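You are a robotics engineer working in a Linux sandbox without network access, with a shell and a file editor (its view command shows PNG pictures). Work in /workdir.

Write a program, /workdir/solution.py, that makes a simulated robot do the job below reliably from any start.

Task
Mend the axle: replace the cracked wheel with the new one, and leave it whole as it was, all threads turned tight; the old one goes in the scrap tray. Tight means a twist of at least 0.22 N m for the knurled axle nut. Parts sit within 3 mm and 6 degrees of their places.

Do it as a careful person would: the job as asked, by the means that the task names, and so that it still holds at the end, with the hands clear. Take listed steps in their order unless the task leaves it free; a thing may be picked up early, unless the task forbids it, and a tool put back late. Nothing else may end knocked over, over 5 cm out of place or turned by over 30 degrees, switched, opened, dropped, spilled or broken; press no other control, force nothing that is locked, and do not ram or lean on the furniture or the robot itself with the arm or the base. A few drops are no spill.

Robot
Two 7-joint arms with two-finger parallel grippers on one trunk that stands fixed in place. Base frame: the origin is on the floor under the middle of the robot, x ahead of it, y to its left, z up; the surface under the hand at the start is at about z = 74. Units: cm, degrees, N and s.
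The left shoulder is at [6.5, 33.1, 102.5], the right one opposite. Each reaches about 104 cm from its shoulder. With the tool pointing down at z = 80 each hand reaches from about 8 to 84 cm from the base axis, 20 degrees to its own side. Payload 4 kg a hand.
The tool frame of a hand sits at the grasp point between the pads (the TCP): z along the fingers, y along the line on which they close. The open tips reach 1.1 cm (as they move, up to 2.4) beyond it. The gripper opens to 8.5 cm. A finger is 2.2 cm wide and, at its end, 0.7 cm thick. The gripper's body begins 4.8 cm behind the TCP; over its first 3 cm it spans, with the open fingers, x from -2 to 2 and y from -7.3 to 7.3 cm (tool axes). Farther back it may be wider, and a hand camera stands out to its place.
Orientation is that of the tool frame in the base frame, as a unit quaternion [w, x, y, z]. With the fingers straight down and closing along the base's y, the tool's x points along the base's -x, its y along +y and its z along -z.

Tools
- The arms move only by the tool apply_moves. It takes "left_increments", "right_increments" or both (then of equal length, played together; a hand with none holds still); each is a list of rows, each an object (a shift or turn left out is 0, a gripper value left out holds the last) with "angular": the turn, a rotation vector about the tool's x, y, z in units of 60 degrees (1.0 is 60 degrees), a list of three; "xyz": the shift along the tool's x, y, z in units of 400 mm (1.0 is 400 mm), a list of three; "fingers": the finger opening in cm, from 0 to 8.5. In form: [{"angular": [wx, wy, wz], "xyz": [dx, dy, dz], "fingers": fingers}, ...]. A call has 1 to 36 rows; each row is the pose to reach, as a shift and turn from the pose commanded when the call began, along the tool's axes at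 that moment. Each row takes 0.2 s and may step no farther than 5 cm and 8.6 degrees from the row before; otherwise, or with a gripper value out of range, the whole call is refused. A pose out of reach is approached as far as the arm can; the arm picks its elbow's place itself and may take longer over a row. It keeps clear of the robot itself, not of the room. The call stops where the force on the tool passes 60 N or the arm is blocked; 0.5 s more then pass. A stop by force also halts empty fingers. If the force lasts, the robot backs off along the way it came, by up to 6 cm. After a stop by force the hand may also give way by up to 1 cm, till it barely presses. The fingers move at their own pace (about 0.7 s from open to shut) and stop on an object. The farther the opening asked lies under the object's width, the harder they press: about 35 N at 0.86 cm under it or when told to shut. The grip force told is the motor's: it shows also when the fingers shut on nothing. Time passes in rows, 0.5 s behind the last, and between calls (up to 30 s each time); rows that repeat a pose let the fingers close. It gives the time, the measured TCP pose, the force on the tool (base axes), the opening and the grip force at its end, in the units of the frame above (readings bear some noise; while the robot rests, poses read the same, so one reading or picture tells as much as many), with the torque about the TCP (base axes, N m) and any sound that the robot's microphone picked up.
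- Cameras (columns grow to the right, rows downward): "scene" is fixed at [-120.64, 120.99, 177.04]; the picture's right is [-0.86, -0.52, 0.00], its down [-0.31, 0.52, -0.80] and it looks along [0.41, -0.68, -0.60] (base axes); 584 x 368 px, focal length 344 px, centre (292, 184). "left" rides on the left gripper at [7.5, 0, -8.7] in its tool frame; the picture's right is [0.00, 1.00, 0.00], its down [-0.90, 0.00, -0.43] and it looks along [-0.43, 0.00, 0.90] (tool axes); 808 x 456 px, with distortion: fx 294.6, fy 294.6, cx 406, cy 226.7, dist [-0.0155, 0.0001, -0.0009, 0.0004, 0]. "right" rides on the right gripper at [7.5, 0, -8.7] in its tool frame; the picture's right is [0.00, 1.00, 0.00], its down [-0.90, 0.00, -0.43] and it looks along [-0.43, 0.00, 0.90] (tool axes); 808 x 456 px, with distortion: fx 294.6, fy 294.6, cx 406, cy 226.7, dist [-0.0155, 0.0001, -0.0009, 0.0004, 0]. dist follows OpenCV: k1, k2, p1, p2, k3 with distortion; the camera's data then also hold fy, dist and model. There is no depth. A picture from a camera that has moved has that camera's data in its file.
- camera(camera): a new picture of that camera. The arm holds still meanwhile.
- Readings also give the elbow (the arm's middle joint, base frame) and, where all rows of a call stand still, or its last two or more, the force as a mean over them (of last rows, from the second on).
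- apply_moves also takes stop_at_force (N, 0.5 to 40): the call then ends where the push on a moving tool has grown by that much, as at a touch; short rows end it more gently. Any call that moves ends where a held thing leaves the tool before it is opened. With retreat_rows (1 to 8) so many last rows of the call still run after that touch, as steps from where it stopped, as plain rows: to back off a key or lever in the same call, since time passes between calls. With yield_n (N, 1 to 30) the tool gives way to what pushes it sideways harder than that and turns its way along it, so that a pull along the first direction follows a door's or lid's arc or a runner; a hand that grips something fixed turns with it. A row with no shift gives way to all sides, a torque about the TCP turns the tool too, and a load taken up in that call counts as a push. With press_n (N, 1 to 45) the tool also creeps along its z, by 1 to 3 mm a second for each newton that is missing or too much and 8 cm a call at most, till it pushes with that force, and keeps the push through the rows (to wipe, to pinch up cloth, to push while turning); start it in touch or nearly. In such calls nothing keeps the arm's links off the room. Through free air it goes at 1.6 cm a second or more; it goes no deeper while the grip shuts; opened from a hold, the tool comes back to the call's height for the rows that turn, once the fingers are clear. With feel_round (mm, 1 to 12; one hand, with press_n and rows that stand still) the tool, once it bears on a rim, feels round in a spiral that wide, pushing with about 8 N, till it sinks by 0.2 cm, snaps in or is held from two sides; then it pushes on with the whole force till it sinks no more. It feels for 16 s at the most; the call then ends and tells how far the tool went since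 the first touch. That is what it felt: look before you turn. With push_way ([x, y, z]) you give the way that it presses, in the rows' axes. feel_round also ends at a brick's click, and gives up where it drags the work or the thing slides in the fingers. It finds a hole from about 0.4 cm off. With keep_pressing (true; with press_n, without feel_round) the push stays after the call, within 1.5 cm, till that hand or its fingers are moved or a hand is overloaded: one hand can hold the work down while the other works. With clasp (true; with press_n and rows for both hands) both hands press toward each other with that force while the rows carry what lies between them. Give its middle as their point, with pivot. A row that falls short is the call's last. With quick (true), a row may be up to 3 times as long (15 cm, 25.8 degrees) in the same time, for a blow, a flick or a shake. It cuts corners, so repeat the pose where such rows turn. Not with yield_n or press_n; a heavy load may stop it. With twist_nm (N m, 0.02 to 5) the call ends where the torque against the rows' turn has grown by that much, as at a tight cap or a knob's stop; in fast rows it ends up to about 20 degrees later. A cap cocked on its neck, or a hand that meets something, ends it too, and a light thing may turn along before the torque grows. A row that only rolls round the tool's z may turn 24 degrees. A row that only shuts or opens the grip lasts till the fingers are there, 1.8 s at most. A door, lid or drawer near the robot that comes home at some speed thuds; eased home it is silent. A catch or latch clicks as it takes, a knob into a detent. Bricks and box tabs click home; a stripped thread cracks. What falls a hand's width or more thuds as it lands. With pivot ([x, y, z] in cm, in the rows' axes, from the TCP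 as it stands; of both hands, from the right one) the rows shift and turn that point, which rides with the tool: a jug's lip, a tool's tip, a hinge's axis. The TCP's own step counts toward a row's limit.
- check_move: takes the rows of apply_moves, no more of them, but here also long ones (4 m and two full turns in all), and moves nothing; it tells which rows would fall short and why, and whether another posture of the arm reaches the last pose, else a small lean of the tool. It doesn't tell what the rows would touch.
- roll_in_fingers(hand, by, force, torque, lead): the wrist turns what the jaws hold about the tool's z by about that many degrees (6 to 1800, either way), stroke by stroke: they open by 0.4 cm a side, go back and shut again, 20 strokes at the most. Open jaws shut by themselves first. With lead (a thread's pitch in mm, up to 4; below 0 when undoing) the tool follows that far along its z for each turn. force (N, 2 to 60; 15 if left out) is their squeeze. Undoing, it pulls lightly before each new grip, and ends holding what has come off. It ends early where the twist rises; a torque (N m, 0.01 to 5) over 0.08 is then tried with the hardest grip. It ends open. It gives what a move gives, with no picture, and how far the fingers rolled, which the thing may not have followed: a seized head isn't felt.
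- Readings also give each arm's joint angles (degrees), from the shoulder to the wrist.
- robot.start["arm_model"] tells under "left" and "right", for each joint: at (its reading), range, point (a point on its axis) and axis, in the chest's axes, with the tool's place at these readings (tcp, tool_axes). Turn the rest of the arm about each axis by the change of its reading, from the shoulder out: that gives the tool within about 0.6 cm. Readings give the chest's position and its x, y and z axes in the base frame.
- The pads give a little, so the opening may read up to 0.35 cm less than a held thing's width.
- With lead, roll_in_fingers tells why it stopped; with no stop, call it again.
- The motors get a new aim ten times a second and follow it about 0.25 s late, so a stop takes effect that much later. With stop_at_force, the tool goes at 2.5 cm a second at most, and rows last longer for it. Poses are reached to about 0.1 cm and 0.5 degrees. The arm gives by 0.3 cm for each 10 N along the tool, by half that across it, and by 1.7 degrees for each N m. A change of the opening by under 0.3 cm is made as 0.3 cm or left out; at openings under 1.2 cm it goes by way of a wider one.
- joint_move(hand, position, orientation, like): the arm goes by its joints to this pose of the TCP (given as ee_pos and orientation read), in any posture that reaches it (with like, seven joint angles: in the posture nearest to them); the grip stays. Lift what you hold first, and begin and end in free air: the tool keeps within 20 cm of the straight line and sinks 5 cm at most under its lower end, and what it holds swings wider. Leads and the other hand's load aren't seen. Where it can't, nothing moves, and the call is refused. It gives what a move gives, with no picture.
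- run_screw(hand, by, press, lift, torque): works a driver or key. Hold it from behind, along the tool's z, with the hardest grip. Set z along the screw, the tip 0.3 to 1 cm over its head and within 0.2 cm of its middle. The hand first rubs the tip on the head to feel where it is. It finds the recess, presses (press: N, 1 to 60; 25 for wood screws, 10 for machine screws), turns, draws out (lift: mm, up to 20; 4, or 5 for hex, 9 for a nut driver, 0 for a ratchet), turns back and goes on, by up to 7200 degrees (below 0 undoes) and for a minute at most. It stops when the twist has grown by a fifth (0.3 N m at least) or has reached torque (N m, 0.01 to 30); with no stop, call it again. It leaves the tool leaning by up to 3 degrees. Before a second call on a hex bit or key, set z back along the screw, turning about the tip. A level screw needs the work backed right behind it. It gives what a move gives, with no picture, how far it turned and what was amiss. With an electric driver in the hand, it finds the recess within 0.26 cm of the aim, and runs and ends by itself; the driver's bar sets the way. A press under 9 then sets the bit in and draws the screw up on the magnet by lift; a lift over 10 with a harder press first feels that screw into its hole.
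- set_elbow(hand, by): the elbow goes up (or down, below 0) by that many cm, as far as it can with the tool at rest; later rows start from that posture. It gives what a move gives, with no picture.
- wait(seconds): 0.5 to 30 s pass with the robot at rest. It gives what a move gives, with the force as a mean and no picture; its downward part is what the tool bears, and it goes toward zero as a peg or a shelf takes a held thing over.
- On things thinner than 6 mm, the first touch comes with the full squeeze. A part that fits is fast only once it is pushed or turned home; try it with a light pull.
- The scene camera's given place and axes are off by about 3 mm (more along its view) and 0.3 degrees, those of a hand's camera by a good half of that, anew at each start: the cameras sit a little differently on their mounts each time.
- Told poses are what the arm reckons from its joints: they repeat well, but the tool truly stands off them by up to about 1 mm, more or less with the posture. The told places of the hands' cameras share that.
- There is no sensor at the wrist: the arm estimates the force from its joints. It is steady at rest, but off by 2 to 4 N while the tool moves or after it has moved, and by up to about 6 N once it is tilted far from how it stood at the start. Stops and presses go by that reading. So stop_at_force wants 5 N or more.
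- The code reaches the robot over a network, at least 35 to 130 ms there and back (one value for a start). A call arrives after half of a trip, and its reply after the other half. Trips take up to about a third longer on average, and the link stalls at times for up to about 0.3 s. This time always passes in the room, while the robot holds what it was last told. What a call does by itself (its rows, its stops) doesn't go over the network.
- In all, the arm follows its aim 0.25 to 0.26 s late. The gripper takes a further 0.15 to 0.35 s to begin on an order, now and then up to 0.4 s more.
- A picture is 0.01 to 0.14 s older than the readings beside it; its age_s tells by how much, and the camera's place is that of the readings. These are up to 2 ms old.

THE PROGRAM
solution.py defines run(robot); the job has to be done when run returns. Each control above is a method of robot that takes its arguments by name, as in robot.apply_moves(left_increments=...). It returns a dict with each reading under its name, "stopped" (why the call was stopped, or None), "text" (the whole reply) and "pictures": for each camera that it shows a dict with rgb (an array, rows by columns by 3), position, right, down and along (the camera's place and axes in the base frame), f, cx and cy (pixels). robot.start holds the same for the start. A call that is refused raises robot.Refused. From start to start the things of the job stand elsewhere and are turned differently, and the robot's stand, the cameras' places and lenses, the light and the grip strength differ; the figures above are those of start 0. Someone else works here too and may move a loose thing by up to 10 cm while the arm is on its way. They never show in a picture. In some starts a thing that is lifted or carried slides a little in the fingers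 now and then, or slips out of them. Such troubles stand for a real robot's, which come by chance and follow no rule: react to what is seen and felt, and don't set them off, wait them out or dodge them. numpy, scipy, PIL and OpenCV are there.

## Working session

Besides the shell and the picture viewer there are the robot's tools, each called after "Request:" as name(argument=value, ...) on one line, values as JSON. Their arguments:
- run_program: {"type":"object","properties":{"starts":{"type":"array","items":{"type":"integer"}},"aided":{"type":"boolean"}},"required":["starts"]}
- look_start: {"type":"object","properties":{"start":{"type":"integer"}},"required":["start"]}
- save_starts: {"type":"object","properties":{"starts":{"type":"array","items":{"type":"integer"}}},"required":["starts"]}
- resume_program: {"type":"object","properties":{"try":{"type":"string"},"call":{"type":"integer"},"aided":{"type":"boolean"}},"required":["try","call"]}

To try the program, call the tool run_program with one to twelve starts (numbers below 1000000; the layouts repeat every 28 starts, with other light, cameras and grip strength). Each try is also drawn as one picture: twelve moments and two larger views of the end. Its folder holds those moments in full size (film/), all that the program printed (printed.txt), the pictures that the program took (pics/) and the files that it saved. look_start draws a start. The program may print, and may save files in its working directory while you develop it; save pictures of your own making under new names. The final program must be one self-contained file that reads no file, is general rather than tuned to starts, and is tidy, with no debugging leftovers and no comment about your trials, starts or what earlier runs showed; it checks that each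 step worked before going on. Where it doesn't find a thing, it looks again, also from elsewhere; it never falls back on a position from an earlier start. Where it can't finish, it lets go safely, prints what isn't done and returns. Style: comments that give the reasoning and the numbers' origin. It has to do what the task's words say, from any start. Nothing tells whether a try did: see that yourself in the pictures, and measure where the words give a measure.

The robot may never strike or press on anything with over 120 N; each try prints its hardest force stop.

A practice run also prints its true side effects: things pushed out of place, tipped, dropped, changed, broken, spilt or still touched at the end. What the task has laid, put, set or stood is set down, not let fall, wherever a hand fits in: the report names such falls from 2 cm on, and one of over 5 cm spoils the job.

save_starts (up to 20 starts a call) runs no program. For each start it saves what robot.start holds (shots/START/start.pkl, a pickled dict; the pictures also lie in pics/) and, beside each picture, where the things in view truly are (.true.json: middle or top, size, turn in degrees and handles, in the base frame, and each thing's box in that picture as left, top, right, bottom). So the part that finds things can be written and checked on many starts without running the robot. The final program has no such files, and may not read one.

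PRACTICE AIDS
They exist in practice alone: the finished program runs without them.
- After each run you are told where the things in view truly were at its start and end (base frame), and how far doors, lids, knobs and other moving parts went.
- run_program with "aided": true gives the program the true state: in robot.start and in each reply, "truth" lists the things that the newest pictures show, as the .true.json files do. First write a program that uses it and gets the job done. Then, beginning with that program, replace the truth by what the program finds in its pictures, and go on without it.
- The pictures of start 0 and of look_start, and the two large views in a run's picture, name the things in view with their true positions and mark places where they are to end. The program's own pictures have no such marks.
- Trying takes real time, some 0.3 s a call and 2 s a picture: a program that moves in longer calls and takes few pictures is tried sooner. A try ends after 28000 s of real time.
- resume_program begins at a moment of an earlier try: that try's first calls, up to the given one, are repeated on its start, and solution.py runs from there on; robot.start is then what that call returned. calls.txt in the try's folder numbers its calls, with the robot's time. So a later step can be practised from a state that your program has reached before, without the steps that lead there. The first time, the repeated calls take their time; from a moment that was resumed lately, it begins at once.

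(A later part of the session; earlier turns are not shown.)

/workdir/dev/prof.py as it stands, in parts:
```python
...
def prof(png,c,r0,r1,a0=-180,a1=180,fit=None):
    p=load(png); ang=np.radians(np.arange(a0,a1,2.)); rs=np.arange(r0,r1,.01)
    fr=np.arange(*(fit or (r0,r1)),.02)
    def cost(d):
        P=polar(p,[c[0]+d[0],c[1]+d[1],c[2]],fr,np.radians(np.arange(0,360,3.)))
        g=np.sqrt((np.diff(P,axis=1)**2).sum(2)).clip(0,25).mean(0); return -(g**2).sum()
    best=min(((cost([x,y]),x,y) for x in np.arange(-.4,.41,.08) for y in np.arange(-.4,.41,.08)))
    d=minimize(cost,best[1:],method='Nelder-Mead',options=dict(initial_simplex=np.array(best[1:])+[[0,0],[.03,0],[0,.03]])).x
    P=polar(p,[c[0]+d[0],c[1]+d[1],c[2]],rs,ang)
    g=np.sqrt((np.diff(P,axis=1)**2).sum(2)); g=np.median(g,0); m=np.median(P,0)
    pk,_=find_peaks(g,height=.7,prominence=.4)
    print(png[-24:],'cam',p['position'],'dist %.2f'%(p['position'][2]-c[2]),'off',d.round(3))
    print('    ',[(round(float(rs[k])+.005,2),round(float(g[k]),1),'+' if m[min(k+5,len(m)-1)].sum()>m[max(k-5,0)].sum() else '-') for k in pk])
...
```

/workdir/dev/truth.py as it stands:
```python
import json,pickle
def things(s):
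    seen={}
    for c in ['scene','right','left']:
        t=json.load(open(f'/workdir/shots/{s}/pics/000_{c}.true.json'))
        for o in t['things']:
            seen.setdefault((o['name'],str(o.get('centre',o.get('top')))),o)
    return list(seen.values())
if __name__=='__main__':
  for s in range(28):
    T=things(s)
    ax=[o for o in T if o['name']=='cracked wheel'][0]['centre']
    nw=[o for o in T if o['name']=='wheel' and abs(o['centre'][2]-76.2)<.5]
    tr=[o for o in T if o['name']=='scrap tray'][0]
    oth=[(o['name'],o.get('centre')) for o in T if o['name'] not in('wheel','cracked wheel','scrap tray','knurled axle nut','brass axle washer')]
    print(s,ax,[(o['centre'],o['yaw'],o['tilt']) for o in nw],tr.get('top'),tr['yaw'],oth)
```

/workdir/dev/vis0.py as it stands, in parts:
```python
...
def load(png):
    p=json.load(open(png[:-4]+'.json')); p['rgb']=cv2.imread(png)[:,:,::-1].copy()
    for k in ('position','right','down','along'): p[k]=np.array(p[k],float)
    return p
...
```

```bash
cd /workdir; mkdir -p src; cat > src/a_parts.py <<'E'
"""Replace the cracked wheel on the upright idler axle.

The leaflet gives the stack from the foot up: wheel, spacer, wheel, spacer,
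wheel, washer, nut. Everything above the cracked wheel is parked on the bench,
the cracked wheel goes in the scrap tray, and the stack is built up again with
the spare. All parts are round, so they are found and measured by fitting their
known circles to the edges in the hand cameras' pictures.

Units: cm, degrees, N and N m, in the base frame unless a comment says otherwise.
"""

from dataclasses import dataclass

import cv2
import numpy as np
from scipy.spatial.transform import Rotation

UP = np.array([0.0, 0.0, 1.0])

# The robot, from its description.
BENCH = 74.0
SHOULDER = {"left": np.array([6.5, 33.1]), "right": np.array([6.5, -33.1])}
CAMERA_MOUNT = np.array([7.5, 0.0, -8.7])  # in the tool frame
PAD_HALF_WIDTH = 1.1
TIP_REACH = 2.35  # finger tips beyond the TCP at openings of 3 to 4 cm
PALM = (2.0, -4.8)  # front edge of the gripper's body, tool x and z
MAX_ROWS = 36

# The shaft stands 9 cm above the middle wheel's hub and would meet the palm of
# an upright hand. At this lean it passes the palm by 1 cm, the camera rides 4 cm
# above its tip, and the camera looks straight down the bore of what is held.
LEAN = 38.0


@dataclass(frozen=True)
class Kind:
    """A round part, as measured in close pictures of it."""

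    width: float  # of the cylinder that the fingers take
    radius: float  # of its outline from above
    height: float
    bite: float  # how far the finger tips reach down from its top
    lean: float  # of the hand that takes it
    rings: tuple  # edges seen from above: radius, depth under the top, polarity


# Polarity -1 or +1: darker or brighter outward. Bare metal mirrors the room and
# may be either, which is 0. A wheel shows its teal rim and the hub's steel ring.
WHEEL = Kind(4.0, 6.55, 4.4, 1.3, LEAN,
             ((5.6, 1.1, -1), (5.28, 1.1, 1), (1.69, 0, 0), (1.17, 0, 0)))
SPACER = Kind(3.0, 1.5, 2.2, 1.9, LEAN, ((1.5, 0, 0), (1.14, 0, 0)))
WASHER = Kind(3.2, 1.6, 0.5, 0.4, 0.0, ((1.6, 0, 0), (0.53, 0, 0)))
NUT = Kind(3.55, 1.8, 1.6, 1.35, 0.0, ((1.77, 0, 0), (0.56, 0, 0)))

# The axle: the lowest wheel rests on a collar, the shaft narrows to the thread
# at its shoulder, and the tight nut ends flush with the tip.
COLLAR = BENCH + 1.6
AXLE_SHOULDER = BENCH + 19.0
AXLE_TIP = BENCH + 21.3
PITCH = 0.15  # M10
THREAD_LENGTH = 0.95  # how far the nut rises before it comes free
TIGHT = 0.22  # from the task

TRAY_SIDE = 18.0
TRAY_RIM = BENCH + 2.8
TRAY_FLOOR = BENCH + 0.4


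def point(xy, z):
    return np.array([xy[0], xy[1], z], float)


def apart(a, b):
    """Level distance between two places."""
    return float(np.hypot(a[0] - b[0], a[1] - b[1]))


def turn(axis, degrees):
    return Rotation.from_euler(axis, degrees, degrees=True).as_matrix()

E
cat > src/b_vision.py <<'E'

# ---------------------------------------------------------------- seeing


@dataclass
class Sighting:
    """Where a round part is, and which share of its rings' edges showed there."""

    top: np.ndarray
    axis: np.ndarray
    quality: float

    @property
    def tilt(self):
        return float(np.degrees(np.arccos(min(1.0, self.axis[2]))))


class View:
    """A hand camera's picture, with the hand as it stood."""

    def __init__(self, picture, tool_axes, opening, trim=np.zeros(3)):
        self.picture = picture
        self.tool_axes = tool_axes
        self.opening = opening
        self.origin = np.asarray(picture["position"], float) + tool_axes @ trim
        self.axes = np.array([picture[k] for k in ("right", "down", "along")], float)
        self.rgb = cv2.GaussianBlur(np.asarray(picture["rgb"], np.float32), (0, 0), 0.8)

    def project(self, points):
        """Pixels of points; those behind the camera or far aside fall outside."""
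        x, y, z = np.moveaxis((points - self.origin) @ self.axes.T, -1, 0)
        x, y = x / np.maximum(z, 1e-3), y / np.maximum(z, 1e-3)
        pic = self.picture
        k1, k2, p1, p2, k3 = pic.get("dist", np.zeros(5))
        r2 = np.minimum(x * x + y * y, 4.0)
        gain = 1 + r2 * (k1 + r2 * (k2 + r2 * k3))
        u = x * gain + 2 * p1 * x * y + p2 * (r2 + 2 * x * x)
        v = y * gain + 2 * p2 * x * y + p1 * (r2 + 2 * y * y)
        pixels = np.stack([pic["cx"] + pic["f"] * u,
                           pic["cy"] + pic.get("fy", pic["f"]) * v], -1)
        pixels[(z < 1) | (r2 >= 4.0)] = -1000
        return pixels

    def sample(self, pixels):
        pixels = pixels.astype(np.float32)
        return cv2.remap(self.rgb, pixels[..., 0], pixels[..., 1], cv2.INTER_CUBIC,
                         borderMode=cv2.BORDER_REPLICATE)

    def shows(self, points):
        """Which points lie in the picture and aren't behind the own fingers."""
        pixels = self.project(points)
        size = np.array(self.rgb.shape[1::-1])
        inside = np.all((pixels > 3) & (pixels < size - 4), -1)
        # Each ray, as shares of its length, against the slab that the fingers fill.
        x, y, z = np.moveaxis((points - self.origin) @ self.tool_axes, -1, 0)
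        back, ahead = np.maximum(-x, 1e-3), np.maximum(z, 1e-3)
        enters = (CAMERA_MOUNT[0] - PAD_HALF_WIDTH) / back
        leaves = np.minimum((CAMERA_MOUNT[0] + PAD_HALF_WIDTH) / back,
                            np.minimum((TIP_REACH - CAMERA_MOUNT[2]) / ahead, 1.0))
        finger = (leaves > enters) & (np.abs(y) * leaves > self.opening / 2 - 0.1)
        palm = z * (CAMERA_MOUNT[0] - PALM[0]) / back < PALM[1] - CAMERA_MOUNT[2]
        return inside & ~finger & ~palm

    def plan(self, centre, reach, cell):
        """The level plane through centre as a map: its points, colours and what shows."""
        steps = np.arange(-int(reach / cell), int(reach / cell) + 1) * cell
        points = centre + np.stack(np.broadcast_arrays(steps[None], steps[:, None], 0), -1)
        return points, self.sample(self.project(points)), self.shows(points)

    def colour(self, top, depth, inner, outer):
        """Median colour of a level band round a part's axis."""
        band = np.stack([circle(top, UP, r, depth) for r in np.linspace(inner, outer, 6)])
        colours = self.sample(self.project(band))[self.shows(band)]
        return np.median(colours, 0) if len(colours) else np.ones(3)


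def circle(top, axis, radius, depth, count=72):
    across = np.cross(axis, [1.0, 0.0, 0.0] if abs(axis[0]) < 0.9 else UP)
    across /= np.linalg.norm(across)
    angles = np.linspace(0, 2 * np.pi, count, endpoint=False)[:, None]
    return (top - depth * axis
            + radius * (np.cos(angles) * across + np.sin(angles) * np.cross(axis, across)))


def ring_candidates(view, kind, guess, reach, count):
    """Tops of the best matches of a part's rings within reach of guess, at its height.

    Edges count by how well they run along the ring, whatever their polarity, so
    straight edges and texture cancel out.
    """
    depth = kind.rings[0][1]
    radii = [radius for radius, d, _ in kind.rings if d == depth]
    # One cell to a pixel, but no more cells than about 500 across.
    span = reach + radii[0] + 0.5
    cell = max((view.origin[2] - guess[2] + depth) / view.picture["f"], span / 250)
    points, colours, shows = view.plan(guess - depth * UP, span, cell)
    gx = cv2.Sobel(colours, cv2.CV_32F, 1, 0) / 8
    gy = cv2.Sobel(colours, cv2.CV_32F, 0, 1) / 8
    # Grain gives slopes of 1 to 2 levels a pixel, a dim edge about 10.
    weight = shows / ((gx * gx + gy * gy).sum(2) + 6.0 ** 2)
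    cos2 = ((gx * gx - gy * gy).sum(2) * weight).astype(np.float32)
    sin2 = (2 * (gx * gy).sum(2) * weight).astype(np.float32)
    half = int(radii[0] / cell) + 3
    y, x = np.mgrid[-half:half + 1, -half:half + 1]
    bands = [np.exp(-0.5 * (np.hypot(x, y) - r / cell) ** 2) for r in radii]
    kernel = sum(band / band.sum() for band in bands) / len(bands)
    angle = 2 * np.arctan2(y, x)
    score = (cv2.filter2D(cos2, -1, kernel * np.cos(angle))
             + cv2.filter2D(sin2, -1, kernel * np.sin(angle)))
    found = []
    free = np.linalg.norm(points[..., :2] - guess[:2], axis=-1) <= reach
    for _ in range(count):
        best = np.unravel_index(np.argmax(np.where(free, score, -1)), score.shape)
        if not free[best] or score[best] < 0.15:
            break
        found.append(points[best] + depth * UP)
        free &= np.linalg.norm(points - points[best], axis=-1) > radii[0] / 3
    return found


def fit_rings(view, kind, guess, slack, tilt_slack):
    """Fit a part's rings to the picture's edges, from a guess within 2 or 3 pixels.

    slack and tilt_slack tell how far its height and tilt are expected to differ
    from the guess and from upright.
    """
    def pose(q):
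        axis = np.array([q[3], q[4], 1.0])
        return guess + q[:3], axis / np.linalg.norm(axis)

    def outline(q, grow=0.0):
        return np.vstack([circle(*pose(q), r + grow, d) for r, d, _ in kind.rings])

    polarity = np.repeat([ring[2] for ring in kind.rings], 72)[:, None]
    prior = np.diag(1 / np.array([2.0, 2.0, slack] + [np.radians(tilt_slack)] * 2) ** 2)
    steps = np.arange(-5, 5.01, 0.25)
    middles = steps[2:-2]
    q = np.zeros(5)
    for window in (3.0, 2.5, 2.0, 1.5, 1.5, 1.5):
        pixels = view.project(outline(q))
        shows = view.shows(outline(q))
        normal = view.project(outline(q, 0.05)) - pixels
        normal /= np.linalg.norm(normal, axis=1, keepdims=True) + 1e-9
        profile = view.sample(pixels[:, None] + steps[:, None] * normal[:, None])
        slope = profile[:, 4:] - profile[:, :-4]
        # Green and blue carry the rim's contrast to the tyre and the dish.
        strength = np.where(polarity == 0, np.linalg.norm(slope, axis=2),
                            polarity * slope[..., 1:].sum(2))
        peaks = np.zeros_like(strength)
        inner = strength[:, 1:-1]
        peaks[:, 1:-1] = inner * ((inner >= strength[:, :-2]) & (inner >= strength[:, 2:]))
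        best = np.argmax(peaks * np.exp(-0.5 * (middles / window) ** 2), 1)
        miss = middles[best]
        edge = shows & (peaks[np.arange(len(best)), best] > 4.0)
        rates = np.stack([((view.project(outline(q + 1e-3 * e)) - pixels) * normal).sum(1)
                          for e in np.eye(5)], 1) / 1e-3
        # Neighbouring points err together, so each counts as a 1.5 pixel measurement.
        weight = edge / (1 + (2 * miss / window) ** 2) ** 2 / 1.5 ** 2
        q += np.linalg.solve(rates.T @ (weight[:, None] * rates) + prior,
                             rates.T @ (weight * miss) - prior @ q)
    hits = (edge & (np.abs(miss) <= 1.0)).reshape(-1, 72).sum(1)
    shown = np.maximum(shows.reshape(-1, 72).sum(1), 30)
    return Sighting(*pose(q), float(np.mean(hits / shown)))


def sightings(view, kind, guess, reach, rises=(0.0,), slack=0.1, tilt_slack=0.5, count=3):
    """The parts of this kind that show near guess or risen from it, best first."""
    found = [fit_rings(view, kind, top, slack, tilt_slack)
             for rise in rises
             for top in ring_candidates(view, kind, guess + rise * UP, reach, count)]
    return sorted((s for s in found if s.quality > 0.55), key=lambda s: -s.quality)


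def tealness(view, top):
    """Saturation of a wheel's dish: about 0.7 if sound, 0.25 if worn, 0 for grey."""
    red, green, blue = view.colour(top, 1.6, 2.8, 4.6)
    return float(((green + blue) / 2 - red) / max(green, blue, 1.0))


def find_tray(view, guess, reach, cover=None):
    """Middle of the yellow square near guess, or None.

    cover is the top of a wheel that hides a part of it.
    """
    cell = 0.3
    points, colours, shows = view.plan(point(guess, TRAY_RIM), reach + TRAY_SIDE, cell)
    if cover is not None:
        tyre = cover - WHEEL.rings[0][1] * UP
        share = (view.origin[2] - tyre[2]) / (view.origin[2] - TRAY_RIM)
        crossing = view.origin + share * (points - view.origin)
        shows &= np.linalg.norm(crossing - tyre, axis=-1) > WHEEL.radius + 0.1
    red, green, blue = np.moveaxis(colours, -1, 0)
    # Yellow stays above 0.3 in glare; tinted paper and bench stay under 0.2.
    yellow = (((np.minimum(red, green) - blue) > 0.25 * red) & (green > 0.6 * red)
              & (red > 40) & shows).astype(np.float32)
    other = shows.astype(np.float32) - yellow
    half = int(TRAY_SIDE / cell)
    y, x = np.mgrid[-half:half + 1, -half:half + 1] * cell
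    near = np.linalg.norm(points[..., :2] - guess[:2], axis=-1) <= reach
    best = (0.0, None)
    for angle in np.radians(np.arange(0, 90, 5)):
        out = np.maximum(np.abs(x * np.cos(angle) + y * np.sin(angle)),
                         np.abs(y * np.cos(angle) - x * np.sin(angle))) - TRAY_SIDE / 2
        square, border = (out <= 0).astype(np.float32), ((out > 0) & (out < 3)).astype(np.float32)
        score = cv2.filter2D(yellow, -1, square - border) - cv2.filter2D(other, -1, square)
        at = np.unravel_index(np.argmax(np.where(near, score, -1)), score.shape)
        # The yellow must make up half of what shows of the square, and some 10 cm2 at least.
        shown = cv2.filter2D(yellow + other, -1, square)[at]
        if score[at] > max(best[0], 0.5 * shown, 10 / cell ** 2):
            best = (score[at], points[at])
    return best[1]

E
cat > dev/t_start.py <<'E'
import sys,time,pickle; sys.path.insert(0,'/workdir/dev')
exec(open('/workdir/src/a_parts.py').read()+open('/workdir/src/b_vision.py').read())
from truth import things
def qR(q): return Rotation.from_quat([q[1],q[2],q[3],q[0]]).as_matrix()
for s in range(28):
    d=pickle.load(open(f'/workdir/shots/{s}/start.pkl','rb')); T=things(s)
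    ax=[o for o in T if o['name']=='cracked wheel'][0]['centre']
    nw=[o for o in T if o['name']=='wheel' and abs(o['centre'][2]-76.2)<.5][0]['centre']
    tr=[o for o in T if o['name']=='scrap tray'][0]; tr=tr.get('top',tr.get('centre'))
    out=[]; t=time.time()
    for h in ('left','right'):
        v=View(d['pictures'][h],qR(d[h+'_orientation']),8.5)
        for z,true in ((93.2,ax),(78.4,nw)):
            S=sightings(v,WHEEL,np.array([65,5,z]),45,slack=.3,count=6)
            out.append(h[0]+str(z)+str([(round(apart(x.top,true),1),round(x.quality,2),round(tealness(v,x.top),2)) for x in S]))
        p=find_tray(v,np.array([70,-15.]),40)
        out.append('tray '+('-' if p is None else '%.1f'%apart(p,tr)))
    print(s,*out,'%.1fs'%(time.time()-t))
E
python3 dev/t_start.py
```

```text
0 l93.2[(0.4, 0.62, 0.64)] l78.4[(0.6, 0.62, 0.68)] tray 39.0 r93.2[] r78.4[(0.2, 0.97, 0.6), (21.2, 0.64, 0.46)] tray 0.2 2.8s
1 l93.2[(0.4, 0.65, 0.72)] l78.4[(0.2, 0.86, 0.77)] tray 26.9 r93.2[] r78.4[] tray 0.3 3.2s
2 l93.2[] l78.4[(0.2, 0.76, 0.77)] tray - r93.2[(0.4, 0.61, 0.6)] r78.4[] tray 1.1 2.9s
3 l93.2[] l78.4[(0.2, 0.74, 0.63)] tray - r93.2[] r78.4[] tray 0.3 2.4s
4 l93.2[(0.2, 0.67, 0.58)] l78.4[(0.1, 0.92, 0.63)] tray 26.9 r93.2[] r78.4[(0.2, 0.95, 0.43)] tray 1.2 2.2s
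5 l93.2[] l78.4[(0.0, 0.84, 0.71)] tray 42.4 r93.2[] r78.4[(0.2, 0.88, 0.62), (24.1, 0.59, 0.25)] tray 0.3 2.6s
6 l93.2[] l78.4[(0.1, 0.76, 0.69)] tray - r93.2[] r78.4[] tray - 2.7s
7 l93.2[(0.2, 0.67, 0.63)] l78.4[(0.1, 0.69, 0.72)] tray 35.8 r93.2[] r78.4[] tray 0.3 2.7s
8 l93.2[] l78.4[(0.1, 0.74, 0.58)] tray 1.5 r93.2[(0.1, 0.59, 0.56)] r78.4[] tray 0.7 2.6s
9 l93.2[(0.1, 0.76, 0.49)] l78.4[(0.1, 0.88, 0.68)] tray 1.4 r93.2[] r78.4[] tray 2.0 2.1s
10 l93.2[(0.1, 0.57, 0.66)] l78.4[(0.3, 0.83, 0.72)] tray 2.2 r93.2[] r78.4[] tray 1.2 2.4s
11 l93.2[] l78.4[(0.2, 0.81, 0.76)] tray - r93.2[] r78.4[] tray 1.3 2.2s
12 l93.2[] l78.4[(0.3, 0.76, 0.67)] tray 36.3 r93.2[] r78.4[] tray 0.9 2.2s
13 l93.2[] l78.4[(0.2, 0.86, 0.68)] tray 38.8 r93.2[] r78.4[] tray 0.6 2.0s
14 l93.2[] l78.4[(0.2, 0.77, 0.69)] tray 43.1 r93.2[] r78.4[] tray 0.5 2.1s
15 l93.2[] l78.4[(0.6, 0.61, 0.7)] tray 2.2 r93.2[(0.6, 0.78, 0.67)] r78.4[] tray 1.0 2.1s
16 l93.2[(0.2, 0.7, 0.71)] l78.4[(0.4, 0.84, 0.76)] tray 2.5 r93.2[] r78.4[(0.1, 0.86, 0.64), (15.4, 0.62, 0.51)] tray 0.8 2.0s
17 l93.2[(0.1, 0.68, 0.57)] l78.4[(0.2, 0.88, 0.66)] tray - r93.2[] r78.4[] tray 0.7 2.7s
18 l93.2[] l78.4[(0.2, 0.87, 0.63)] tray 1.3 r93.2[] r78.4[(0.4, 0.64, 0.63)] tray 0.4 2.0s
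19 l93.2[] l78.4[(0.1, 0.91, 0.72)] tray 1.6 r93.2[] r78.4[(22.7, 0.58, 0.5)] tray 0.8 3.1s
20 l93.2[(0.1, 0.68, 0.57)] l78.4[] tray - r93.2[] r78.4[] tray 0.9 3.1s
21 l93.2[] l78.4[(0.4, 0.65, 0.71)] tray 2.0 r93.2[(0.2, 0.73, 0.63)] r78.4[] tray 0.4 2.7s
22 l93.2[(0.1, 0.61, 0.6)] l78.4[(0.1, 0.73, 0.71)] tray - r93.2[] r78.4[] tray 0.9 2.7s
23 l93.2[] l78.4[(0.4, 0.9, 0.71)] tray 2.3 r93.2[] r78.4[] tray 0.6 2.7s
24 l93.2[(0.7, 0.58, 0.48)] l78.4[(0.4, 0.85, 0.64)] tray 42.0 r93.2[] r78.4[(0.2, 0.63, 0.64)] tray 0.2 2.1s
25 l93.2[(0.1, 0.57, 0.52)] l78.4[(0.4, 0.71, 0.75)] tray - r93.2[] r78.4[(25.7, 0.6, 0.61)] tray 0.0 2.0s
26 l93.2[] l78.4[] tray - r93.2[] r78.4[] tray 0.8 2.8s
27 l93.2[] l78.4[(0.3, 0.83, 0.69)] tray - r93.2[] r78.4[] tray 0.9 3.0s
```

```bash
cd /workdir; ls; ls src dev runs; cat src/a_parts.py
```

```text
dev
pics
runs
shots
solution.py
src
start0
dev:
a.png
lib.py
prof.py
sheet0.png
sheet14.png
sheet21.png
sheet7.png
t_start.py
tile.py
truth.py
vis0.py

runs:
003_start0
004_start0
005_start0
006_start0
007_start0
008_start0
009_start0
010_start0
011_start0

src:
a_parts.py
b_vision.py
"""Replace the cracked wheel on the upright idler axle.

The leaflet gives the stack from the foot up: wheel, spacer, wheel, spacer,
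wheel, washer, nut. Everything above the cracked wheel is parked on the bench,
the cracked wheel goes in the scrap tray, and the stack is built up again with
the spare. All parts are round, so they are found and measured by fitting their
known circles to the edges in the hand cameras' pictures.

Units: cm, degrees, N and N m, in the base frame unless a comment says otherwise.
"""

from dataclasses import dataclass

import cv2
import numpy as np
from scipy.spatial.transform import Rotation

UP = np.array([0.0, 0.0, 1.0])

# The robot, from its description.
BENCH = 74.0
SHOULDER = {"left": np.array([6.5, 33.1]), "right": np.array([6.5, -33.1])}
CAMERA_MOUNT = np.array([7.5, 0.0, -8.7])  # in the tool frame
PAD_HALF_WIDTH = 1.1
TIP_REACH = 2.35  # finger tips beyond the TCP at openings of 3 to 4 cm
PALM = (2.0, -4.8)  # front edge of the gripper's body, tool x and z
MAX_ROWS = 36

# The shaft stands 9 cm above the middle wheel's hub and would meet the palm of
# an upright hand. At this lean it passes the palm by 1 cm, the camera rides 4 cm
# above its tip, and the camera looks straight down the bore of what is held.
LEAN = 38.0


@dataclass(frozen=True)
class Kind:
    """A round part, as measured in close pictures of it."""

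    width: float  # of the cylinder that the fingers take
    radius: float  # of its outline from above
    height: float
    bite: float  # how far the finger tips reach down from its top
    lean: float  # of the hand that takes it
    rings: tuple  # edges seen from above: radius, depth under the top, polarity


# Polarity -1 or +1: darker or brighter outward. Bare metal mirrors the room and
# may be either, which is 0. A wheel shows its teal rim and the hub's steel ring.
WHEEL = Kind(4.0, 6.55, 4.4, 1.3, LEAN,
             ((5.6, 1.1, -1), (5.28, 1.1, 1), (1.69, 0, 0), (1.17, 0, 0)))
SPACER = Kind(3.0, 1.5, 2.2, 1.9, LEAN, ((1.5, 0, 0), (1.14, 0, 0)))
WASHER = Kind(3.2, 1.6, 0.5, 0.4, 0.0, ((1.6, 0, 0), (0.53, 0, 0)))
NUT = Kind(3.55, 1.8, 1.6, 1.35, 0.0, ((1.77, 0, 0), (0.56, 0, 0)))

# The axle: the lowest wheel rests on a collar, the shaft narrows to the thread
# at its shoulder, and the tight nut ends flush with the tip.
COLLAR = BENCH + 1.6
AXLE_SHOULDER = BENCH + 19.0
AXLE_TIP = BENCH + 21.3
PITCH = 0.15  # M10
THREAD_LENGTH = 0.95  # how far the nut rises before it comes free
TIGHT = 0.22  # from the task

TRAY_SIDE = 18.0
TRAY_RIM = BENCH + 2.8
TRAY_FLOOR = BENCH + 0.4


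def point(xy, z):
    return np.array([xy[0], xy[1], z], float)


def apart(a, b):
    """Level distance between two places."""
    return float(np.hypot(a[0] - b[0], a[1] - b[1]))


def turn(axis, degrees):
    return Rotation.from_euler(axis, degrees, degrees=True).as_matrix()
```

```bash
cd /workdir; cat src/b_vision.py; cat dev/lib.py; cat dev/truth.py; cat dev/vis0.py; cat dev/tile.py
```

```text
# ---------------------------------------------------------------- seeing


@dataclass
class Sighting:
    """Where a round part is, and which share of its rings' edges showed there."""

    top: np.ndarray
    axis: np.ndarray
    quality: float

    @property
    def tilt(self):
        return float(np.degrees(np.arccos(min(1.0, self.axis[2]))))


class View:
    """A hand camera's picture, with the hand as it stood."""

    def __init__(self, picture, tool_axes, opening, trim=np.zeros(3)):
        self.picture = picture
        self.tool_axes = tool_axes
        self.opening = opening
        self.origin = np.asarray(picture["position"], float) + tool_axes @ trim
        self.axes = np.array([picture[k] for k in ("right", "down", "along")], float)
        self.rgb = cv2.GaussianBlur(np.asarray(picture["rgb"], np.float32), (0, 0), 0.8)

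    def project(self, points):
        """Pixels of points; those behind the camera or far aside fall outside."""
        x, y, z = np.moveaxis((points - self.origin) @ self.axes.T, -1, 0)
        x, y = x / np.maximum(z, 1e-3), y / np.maximum(z, 1e-3)
        pic = self.picture
        k1, k2, p1, p2, k3 = pic.get("dist", np.zeros(5))
        r2 = np.minimum(x * x + y * y, 4.0)
        gain = 1 + r2 * (k1 + r2 * (k2 + r2 * k3))
        u = x * gain + 2 * p1 * x * y + p2 * (r2 + 2 * x * x)
        v = y * gain + 2 * p2 * x * y + p1 * (r2 + 2 * y * y)
        pixels = np.stack([pic["cx"] + pic["f"] * u,
                           pic["cy"] + pic.get("fy", pic["f"]) * v], -1)
        pixels[(z < 1) | (r2 >= 4.0)] = -1000
        return pixels

    def sample(self, pixels):
        pixels = pixels.astype(np.float32)
        return cv2.remap(self.rgb, pixels[..., 0], pixels[..., 1], cv2.INTER_CUBIC,
                         borderMode=cv2.BORDER_REPLICATE)

    def shows(self, points):
        """Which points lie in the picture and aren't behind the own fingers."""
        pixels = self.project(points)
        size = np.array(self.rgb.shape[1::-1])
        inside = np.all((pixels > 3) & (pixels < size - 4), -1)
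        # Each ray, as shares of its length, against the slab that the fingers fill.
        x, y, z = np.moveaxis((points - self.origin) @ self.tool_axes, -1, 0)
        back, ahead = np.maximum(-x, 1e-3), np.maximum(z, 1e-3)
        enters = (CAMERA_MOUNT[0] - PAD_HALF_WIDTH) / back
        leaves = np.minimum((CAMERA_MOUNT[0] + PAD_HALF_WIDTH) / back,
                            np.minimum((TIP_REACH - CAMERA_MOUNT[2]) / ahead, 1.0))
        finger = (leaves > enters) & (np.abs(y) * leaves > self.opening / 2 - 0.1)
        palm = z * (CAMERA_MOUNT[0] - PALM[0]) / back < PALM[1] - CAMERA_MOUNT[2]
        return inside & ~finger & ~palm

    def plan(self, centre, reach, cell):
        """The level plane through centre as a map: its points, colours and what shows."""
        steps = np.arange(-int(reach / cell), int(reach / cell) + 1) * cell
        points = centre + np.stack(np.broadcast_arrays(steps[None], steps[:, None], 0), -1)
        return points, self.sample(self.project(points)), self.shows(points)

    def colour(self, top, depth, inner, outer):
        """Median colour of a level band round a part's axis."""
        band = np.stack([circle(top, UP, r, depth) for r in np.linspace(inner, outer, 6)])
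        colours = self.sample(self.project(band))[self.shows(band)]
        return np.median(colours, 0) if len(colours) else np.ones(3)


def circle(top, axis, radius, depth, count=72):
    across = np.cross(axis, [1.0, 0.0, 0.0] if abs(axis[0]) < 0.9 else UP)
    across /= np.linalg.norm(across)
    angles = np.linspace(0, 2 * np.pi, count, endpoint=False)[:, None]
    return (top - depth * axis
            + radius * (np.cos(angles) * across + np.sin(angles) * np.cross(axis, across)))


def ring_candidates(view, kind, guess, reach, count):
    """Tops of the best matches of a part's rings within reach of guess, at its height.

    Edges count by how well they run along the ring, whatever their polarity, so
    straight edges and texture cancel out.
    """
    depth = kind.rings[0][1]
    radii = [radius for radius, d, _ in kind.rings if d == depth]
    # One cell to a pixel, but no more cells than about 500 across.
    span = reach + radii[0] + 0.5
    cell = max((view.origin[2] - guess[2] + depth) / view.picture["f"], span / 250)
    points, colours, shows = view.plan(guess - depth * UP, span, cell)
    gx = cv2.Sobel(colours, cv2.CV_32F, 1, 0) / 8
    gy = cv2.Sobel(colours, cv2.CV_32F, 0, 1) / 8
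    # Grain gives slopes of 1 to 2 levels a pixel, a dim edge about 10.
    weight = shows / ((gx * gx + gy * gy).sum(2) + 6.0 ** 2)
    cos2 = ((gx * gx - gy * gy).sum(2) * weight).astype(np.float32)
    sin2 = (2 * (gx * gy).sum(2) * weight).astype(np.float32)
    half = int(radii[0] / cell) + 3
    y, x = np.mgrid[-half:half + 1, -half:half + 1]
    bands = [np.exp(-0.5 * (np.hypot(x, y) - r / cell) ** 2) for r in radii]
    kernel = sum(band / band.sum() for band in bands) / len(bands)
    angle = 2 * np.arctan2(y, x)
    score = (cv2.filter2D(cos2, -1, kernel * np.cos(angle))
             + cv2.filter2D(sin2, -1, kernel * np.sin(angle)))
    found = []
    free = np.linalg.norm(points[..., :2] - guess[:2], axis=-1) <= reach
    for _ in range(count):
        best = np.unravel_index(np.argmax(np.where(free, score, -1)), score.shape)
        if not free[best] or score[best] < 0.15:
            break
        found.append(points[best] + depth * UP)
        free &= np.linalg.norm(points - points[best], axis=-1) > radii[0] / 3
    return found


def fit_rings(view, kind, guess, slack, tilt_slack):
    """Fit a part's rings to the picture's edges, from a guess within 2 or 3 pixels.

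    slack and tilt_slack tell how far its height and tilt are expected to differ
    from the guess and from upright.
    """
    def pose(q):
        axis = np.array([q[3], q[4], 1.0])
        return guess + q[:3], axis / np.linalg.norm(axis)

    def outline(q, grow=0.0):
        return np.vstack([circle(*pose(q), r + grow, d) for r, d, _ in kind.rings])

    polarity = np.repeat([ring[2] for ring in kind.rings], 72)[:, None]
    prior = np.diag(1 / np.array([2.0, 2.0, slack] + [np.radians(tilt_slack)] * 2) ** 2)
    steps = np.arange(-5, 5.01, 0.25)
    middles = steps[2:-2]
    q = np.zeros(5)
    for window in (3.0, 2.5, 2.0, 1.5, 1.5, 1.5):
        pixels = view.project(outline(q))
        shows = view.shows(outline(q))
        normal = view.project(outline(q, 0.05)) - pixels
        normal /= np.linalg.norm(normal, axis=1, keepdims=True) + 1e-9
        profile = view.sample(pixels[:, None] + steps[:, None] * normal[:, None])
        slope = profile[:, 4:] - profile[:, :-4]
        # Green and blue carry the rim's contrast to the tyre and the dish.
        strength = np.where(polarity == 0, np.linalg.norm(slope, axis=2),
                            polarity * slope[..., 1:].sum(2))
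        peaks = np.zeros_like(strength)
        inner = strength[:, 1:-1]
        peaks[:, 1:-1] = inner * ((inner >= strength[:, :-2]) & (inner >= strength[:, 2:]))
        best = np.argmax(peaks * np.exp(-0.5 * (middles / window) ** 2), 1)
        miss = middles[best]
        edge = shows & (peaks[np.arange(len(best)), best] > 4.0)
        rates = np.stack([((view.project(outline(q + 1e-3 * e)) - pixels) * normal).sum(1)
                          for e in np.eye(5)], 1) / 1e-3
        # Neighbouring points err together, so each counts as a 1.5 pixel measurement.
        weight = edge / (1 + (2 * miss / window) ** 2) ** 2 / 1.5 ** 2
        q += np.linalg.solve(rates.T @ (weight[:, None] * rates) + prior,
                             rates.T @ (weight * miss) - prior @ q)
    hits = (edge & (np.abs(miss) <= 1.0)).reshape(-1, 72).sum(1)
    shown = np.maximum(shows.reshape(-1, 72).sum(1), 30)
    return Sighting(*pose(q), float(np.mean(hits / shown)))


def sightings(view, kind, guess, reach, rises=(0.0,), slack=0.1, tilt_slack=0.5, count=3):
    """The parts of this kind that show near guess or risen from it, best first."""
    found = [fit_rings(view, kind, top, slack, tilt_slack)
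             for rise in rises
             for top in ring_candidates(view, kind, guess + rise * UP, reach, count)]
    return sorted((s for s in found if s.quality > 0.55), key=lambda s: -s.quality)


def tealness(view, top):
    """Saturation of a wheel's dish: about 0.7 if sound, 0.25 if worn, 0 for grey."""
    red, green, blue = view.colour(top, 1.6, 2.8, 4.6)
    return float(((green + blue) / 2 - red) / max(green, blue, 1.0))


def find_tray(view, guess, reach, cover=None):
    """Middle of the yellow square near guess, or None.

    cover is the top of a wheel that hides a part of it.
    """
    cell = 0.3
    points, colours, shows = view.plan(point(guess, TRAY_RIM), reach + TRAY_SIDE, cell)
    if cover is not None:
        tyre = cover - WHEEL.rings[0][1] * UP
        share = (view.origin[2] - tyre[2]) / (view.origin[2] - TRAY_RIM)
        crossing = view.origin + share * (points - view.origin)
        shows &= np.linalg.norm(crossing - tyre, axis=-1) > WHEEL.radius + 0.1
    red, green, blue = np.moveaxis(colours, -1, 0)
    # Yellow stays above 0.3 in glare; tinted paper and bench stay under 0.2.
    yellow = (((np.minimum(red, green) - blue) > 0.25 * red) & (green > 0.6 * red)
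              & (red > 40) & shows).astype(np.float32)
    other = shows.astype(np.float32) - yellow
    half = int(TRAY_SIDE / cell)
    y, x = np.mgrid[-half:half + 1, -half:half + 1] * cell
    near = np.linalg.norm(points[..., :2] - guess[:2], axis=-1) <= reach
    best = (0.0, None)
    for angle in np.radians(np.arange(0, 90, 5)):
        out = np.maximum(np.abs(x * np.cos(angle) + y * np.sin(angle)),
                         np.abs(y * np.cos(angle) - x * np.sin(angle))) - TRAY_SIDE / 2
        square, border = (out <= 0).astype(np.float32), ((out > 0) & (out < 3)).astype(np.float32)
        score = cv2.filter2D(yellow, -1, square - border) - cv2.filter2D(other, -1, square)
        at = np.unravel_index(np.argmax(np.where(near, score, -1)), score.shape)
        # The yellow must make up half of what shows of the square, and some 10 cm2 at least.
        shown = cv2.filter2D(yellow + other, -1, square)[at]
        if score[at] > max(best[0], 0.5 * shown, 10 / cell ** 2):
            best = (score[at], points[at])
    return best[1]

import numpy as np, cv2, pickle
from scipy.spatial.transform import Rotation as Rot

def quat_R(q): return Rot.from_quat([q[1],q[2],q[3],q[0]]).as_matrix()
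def R_quat(R):
    q=Rot.from_matrix(R).as_quat(); return [float(q[3]),float(q[0]),float(q[1]),float(q[2])]
def Rz(a): return Rot.from_euler('z',a,degrees=True).as_matrix()
def Ry(a): return Rot.from_euler('y',a,degrees=True).as_matrix()
def Rx(a): return Rot.from_euler('x',a,degrees=True).as_matrix()
DOWN=np.diag([-1.,1,-1])
def ori(yaw=0,tilt=0,roll=0): return Rz(yaw)@Ry(-tilt)@DOWN@Rz(roll)
class Bot:
    def __init__(s,robot):
        s.r=robot; s.last=robot.start; s.n=0
    def pose(s,h): return np.array(s.last[h+'_ee_pos'],float),quat_R(s.last[h+'_orientation'])
    def rows(s,h,p,R,step=4.0,astep=7.5,fingers=None):
        p0,R0=s.pose(h)
        d=R0.T@(np.array(p)-p0); w=np.degrees(Rot.from_matrix(R0.T@R).as_rotvec())
        n=int(max(1,np.ceil(np.linalg.norm(d)/step),np.ceil(np.linalg.norm(w)/astep)))
        rows=[{'xyz':(d*k/n/40).tolist(),'angular':(w*k/n/60).tolist()} for k in range(1,n+1)]
        if fingers is not None:
            for r in rows: r['fingers']=fingers
        return rows
    def go(s,h,p,R,step=4.0,astep=7.5,fingers=None,**kw):
        for _ in range(3):
            s.n+=1
            if s.n>250: raise RuntimeError('call guard')
            rows=s.rows(h,p,R,step,astep,fingers)
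            s.last=s.r.apply_moves(**{h+'_increments':rows[:36]},**kw)
            if len(rows)<=36 or s.last['stopped']: break
        s.show(h,'go',p)
        return s.last
    def show(s,h,tag,p=None):
        L=s.last
        print(tag,h,None if p is None else np.round(p,2).tolist(),'->',L[h+'_ee_pos'],'F',L[h+'_ft_force'],'T',L[h+'_torque'],'w',L[h+'_gripper_width'],'g',L[h+'_grip_force'],'J',L[h+'_joint angles'],'t',L['clock'],'stop',(L['stopped'] or '')[:60])
    def grip(s,h,w,n=1):
        s.last=s.r.apply_moves(**{h+'_increments':[{'fingers':w}]*n}); s.show(h,'grip %.2f'%w); return s.last
    def pic(s,h):
        r=s.r.camera(camera=h); s.rep=r
        return r['pictures'][h]
def tr(rep,names=('nut','washer','spacer','wheel')):
    for o in rep.get('truth',[]):
        if any(n in o['name'] for n in names): print('    T',o['name'],o.get('centre'),o.get('size'),'yaw',o.get('yaw'),'tilt',o.get('tilt'))
def head(rep): print('    >>',[l for l in rep['text'].split('\n') if not l.startswith(('left_','right_','chest','clock'))])
def turn(b,h,deg,lead=0.15,step=20,fingers=None,**kw):
    n=int(np.ceil(abs(deg)/step))
    rows=[{'angular':[0,0,deg*k/n/60],'xyz':[0,0,lead*deg/360*k/n/40]} for k in range(1,n+1)]
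    if fingers is not None:
        for r in rows: r['fingers']=fingers
    b.last=b.r.apply_moves(**{h+'_increments':rows},**kw)
    L=b.last
    nut=[(o['centre'],o['yaw'],o['tilt']) for o in L.get('truth',[]) if 'nut' in o['name']]
    print('turn',deg,L[h+'_ee_pos'],'F',L[h+'_ft_force'],'T',L[h+'_torque'],'w',L[h+'_gripper_width'],'j7',L[h+'_joint angles'][6],'t',L['clock'],L['stopped'],nut)
TILT=38
def tcp_for(xy,ztip,R,tilt):
    t=np.radians(tilt)
    corner=np.array([-1.1 if tilt else 0,0,2.32])
    return np.array([xy[0],xy[1],ztip])-R@corner
def fine(b,h,p,R,n=3):
    for k in range(n):
        if np.linalg.norm(b.pose(h)[0]-p)<0.05: break
        b.go(h,p,R)
import json,pickle
def things(s):
    seen={}
    for c in ['scene','right','left']:
        t=json.load(open(f'/workdir/shots/{s}/pics/000_{c}.true.json'))
        for o in t['things']:
            seen.setdefault((o['name'],str(o.get('centre',o.get('top')))),o)
    return list(seen.values())
if __name__=='__main__':
  for s in range(28):
    T=things(s)
    ax=[o for o in T if o['name']=='cracked wheel'][0]['centre']
    nw=[o for o in T if o['name']=='wheel' and abs(o['centre'][2]-76.2)<.5]
    tr=[o for o in T if o['name']=='scrap tray'][0]
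    oth=[(o['name'],o.get('centre')) for o in T if o['name'] not in('wheel','cracked wheel','scrap tray','knurled axle nut','brass axle washer')]
    print(s,ax,[(o['centre'],o['yaw'],o['tilt']) for o in nw],tr.get('top'),tr['yaw'],oth)
import numpy as np, cv2, json, pickle
def load(png):
    p=json.load(open(png[:-4]+'.json')); p['rgb']=cv2.imread(png)[:,:,::-1].copy()
    for k in ('position','right','down','along'): p[k]=np.array(p[k],float)
    return p
def project(p,X):
    d=np.asarray(X,float)-p['position']
    z=d@p['along']; x=d@p['right']/z; y=d@p['down']/z
    k1,k2,p1,p2,k3=p.get('dist',[0]*5)
    r2=x*x+y*y; s=1+k1*r2+k2*r2**2+k3*r2**3
    xd=x*s+2*p1*x*y+p2*(r2+2*x*x); yd=y*s+p1*(r2+2*y*y)+2*p2*x*y
    uv=np.stack([p['cx']+p['f']*xd,p['cy']+p.get('fy',p['f'])*yd],-1)
    uv[(z<=0)|(r2>6)]=-1e4
    return uv
def ortho(p,z,x0,x1,y0,y1,res):
    xs=np.arange(x1,x0,-res); ys=np.arange(y1,y0,-res)
    X=np.stack(np.broadcast_arrays(xs[:,None],ys[None,:],z),-1)
    uv=project(p,X).astype(np.float32)
    return cv2.remap(p['rgb'],uv[...,0],uv[...,1],cv2.INTER_LINEAR)
import sys,cv2,numpy as np
def tile(fs,cols=2,out='/workdir/dev/a.png',scale=1.0,gamma=1.0):
    a=[cv2.imread(f) if isinstance(f,str) else f for f in fs]
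    a=[cv2.resize(x,None,fx=scale,fy=scale,interpolation=cv2.INTER_AREA if scale<1 else cv2.INTER_CUBIC) for x in a]
    H=max(x.shape[0] for x in a);W=max(x.shape[1] for x in a)
    a=[np.pad(x,((0,H-x.shape[0]),(0,W-x.shape[1]),(0,0))) for x in a]
    while len(a)%cols: a.append(a[0]*0)
    im=np.vstack([np.hstack(a[i:i+cols]) for i in range(0,len(a),cols)])
    cv2.imwrite(out,(255*(im/255.)**gamma).astype(np.uint8))
if __name__=='__main__': tile(sys.argv[3:],int(sys.argv[1]),scale=float(sys.argv[2]))
```

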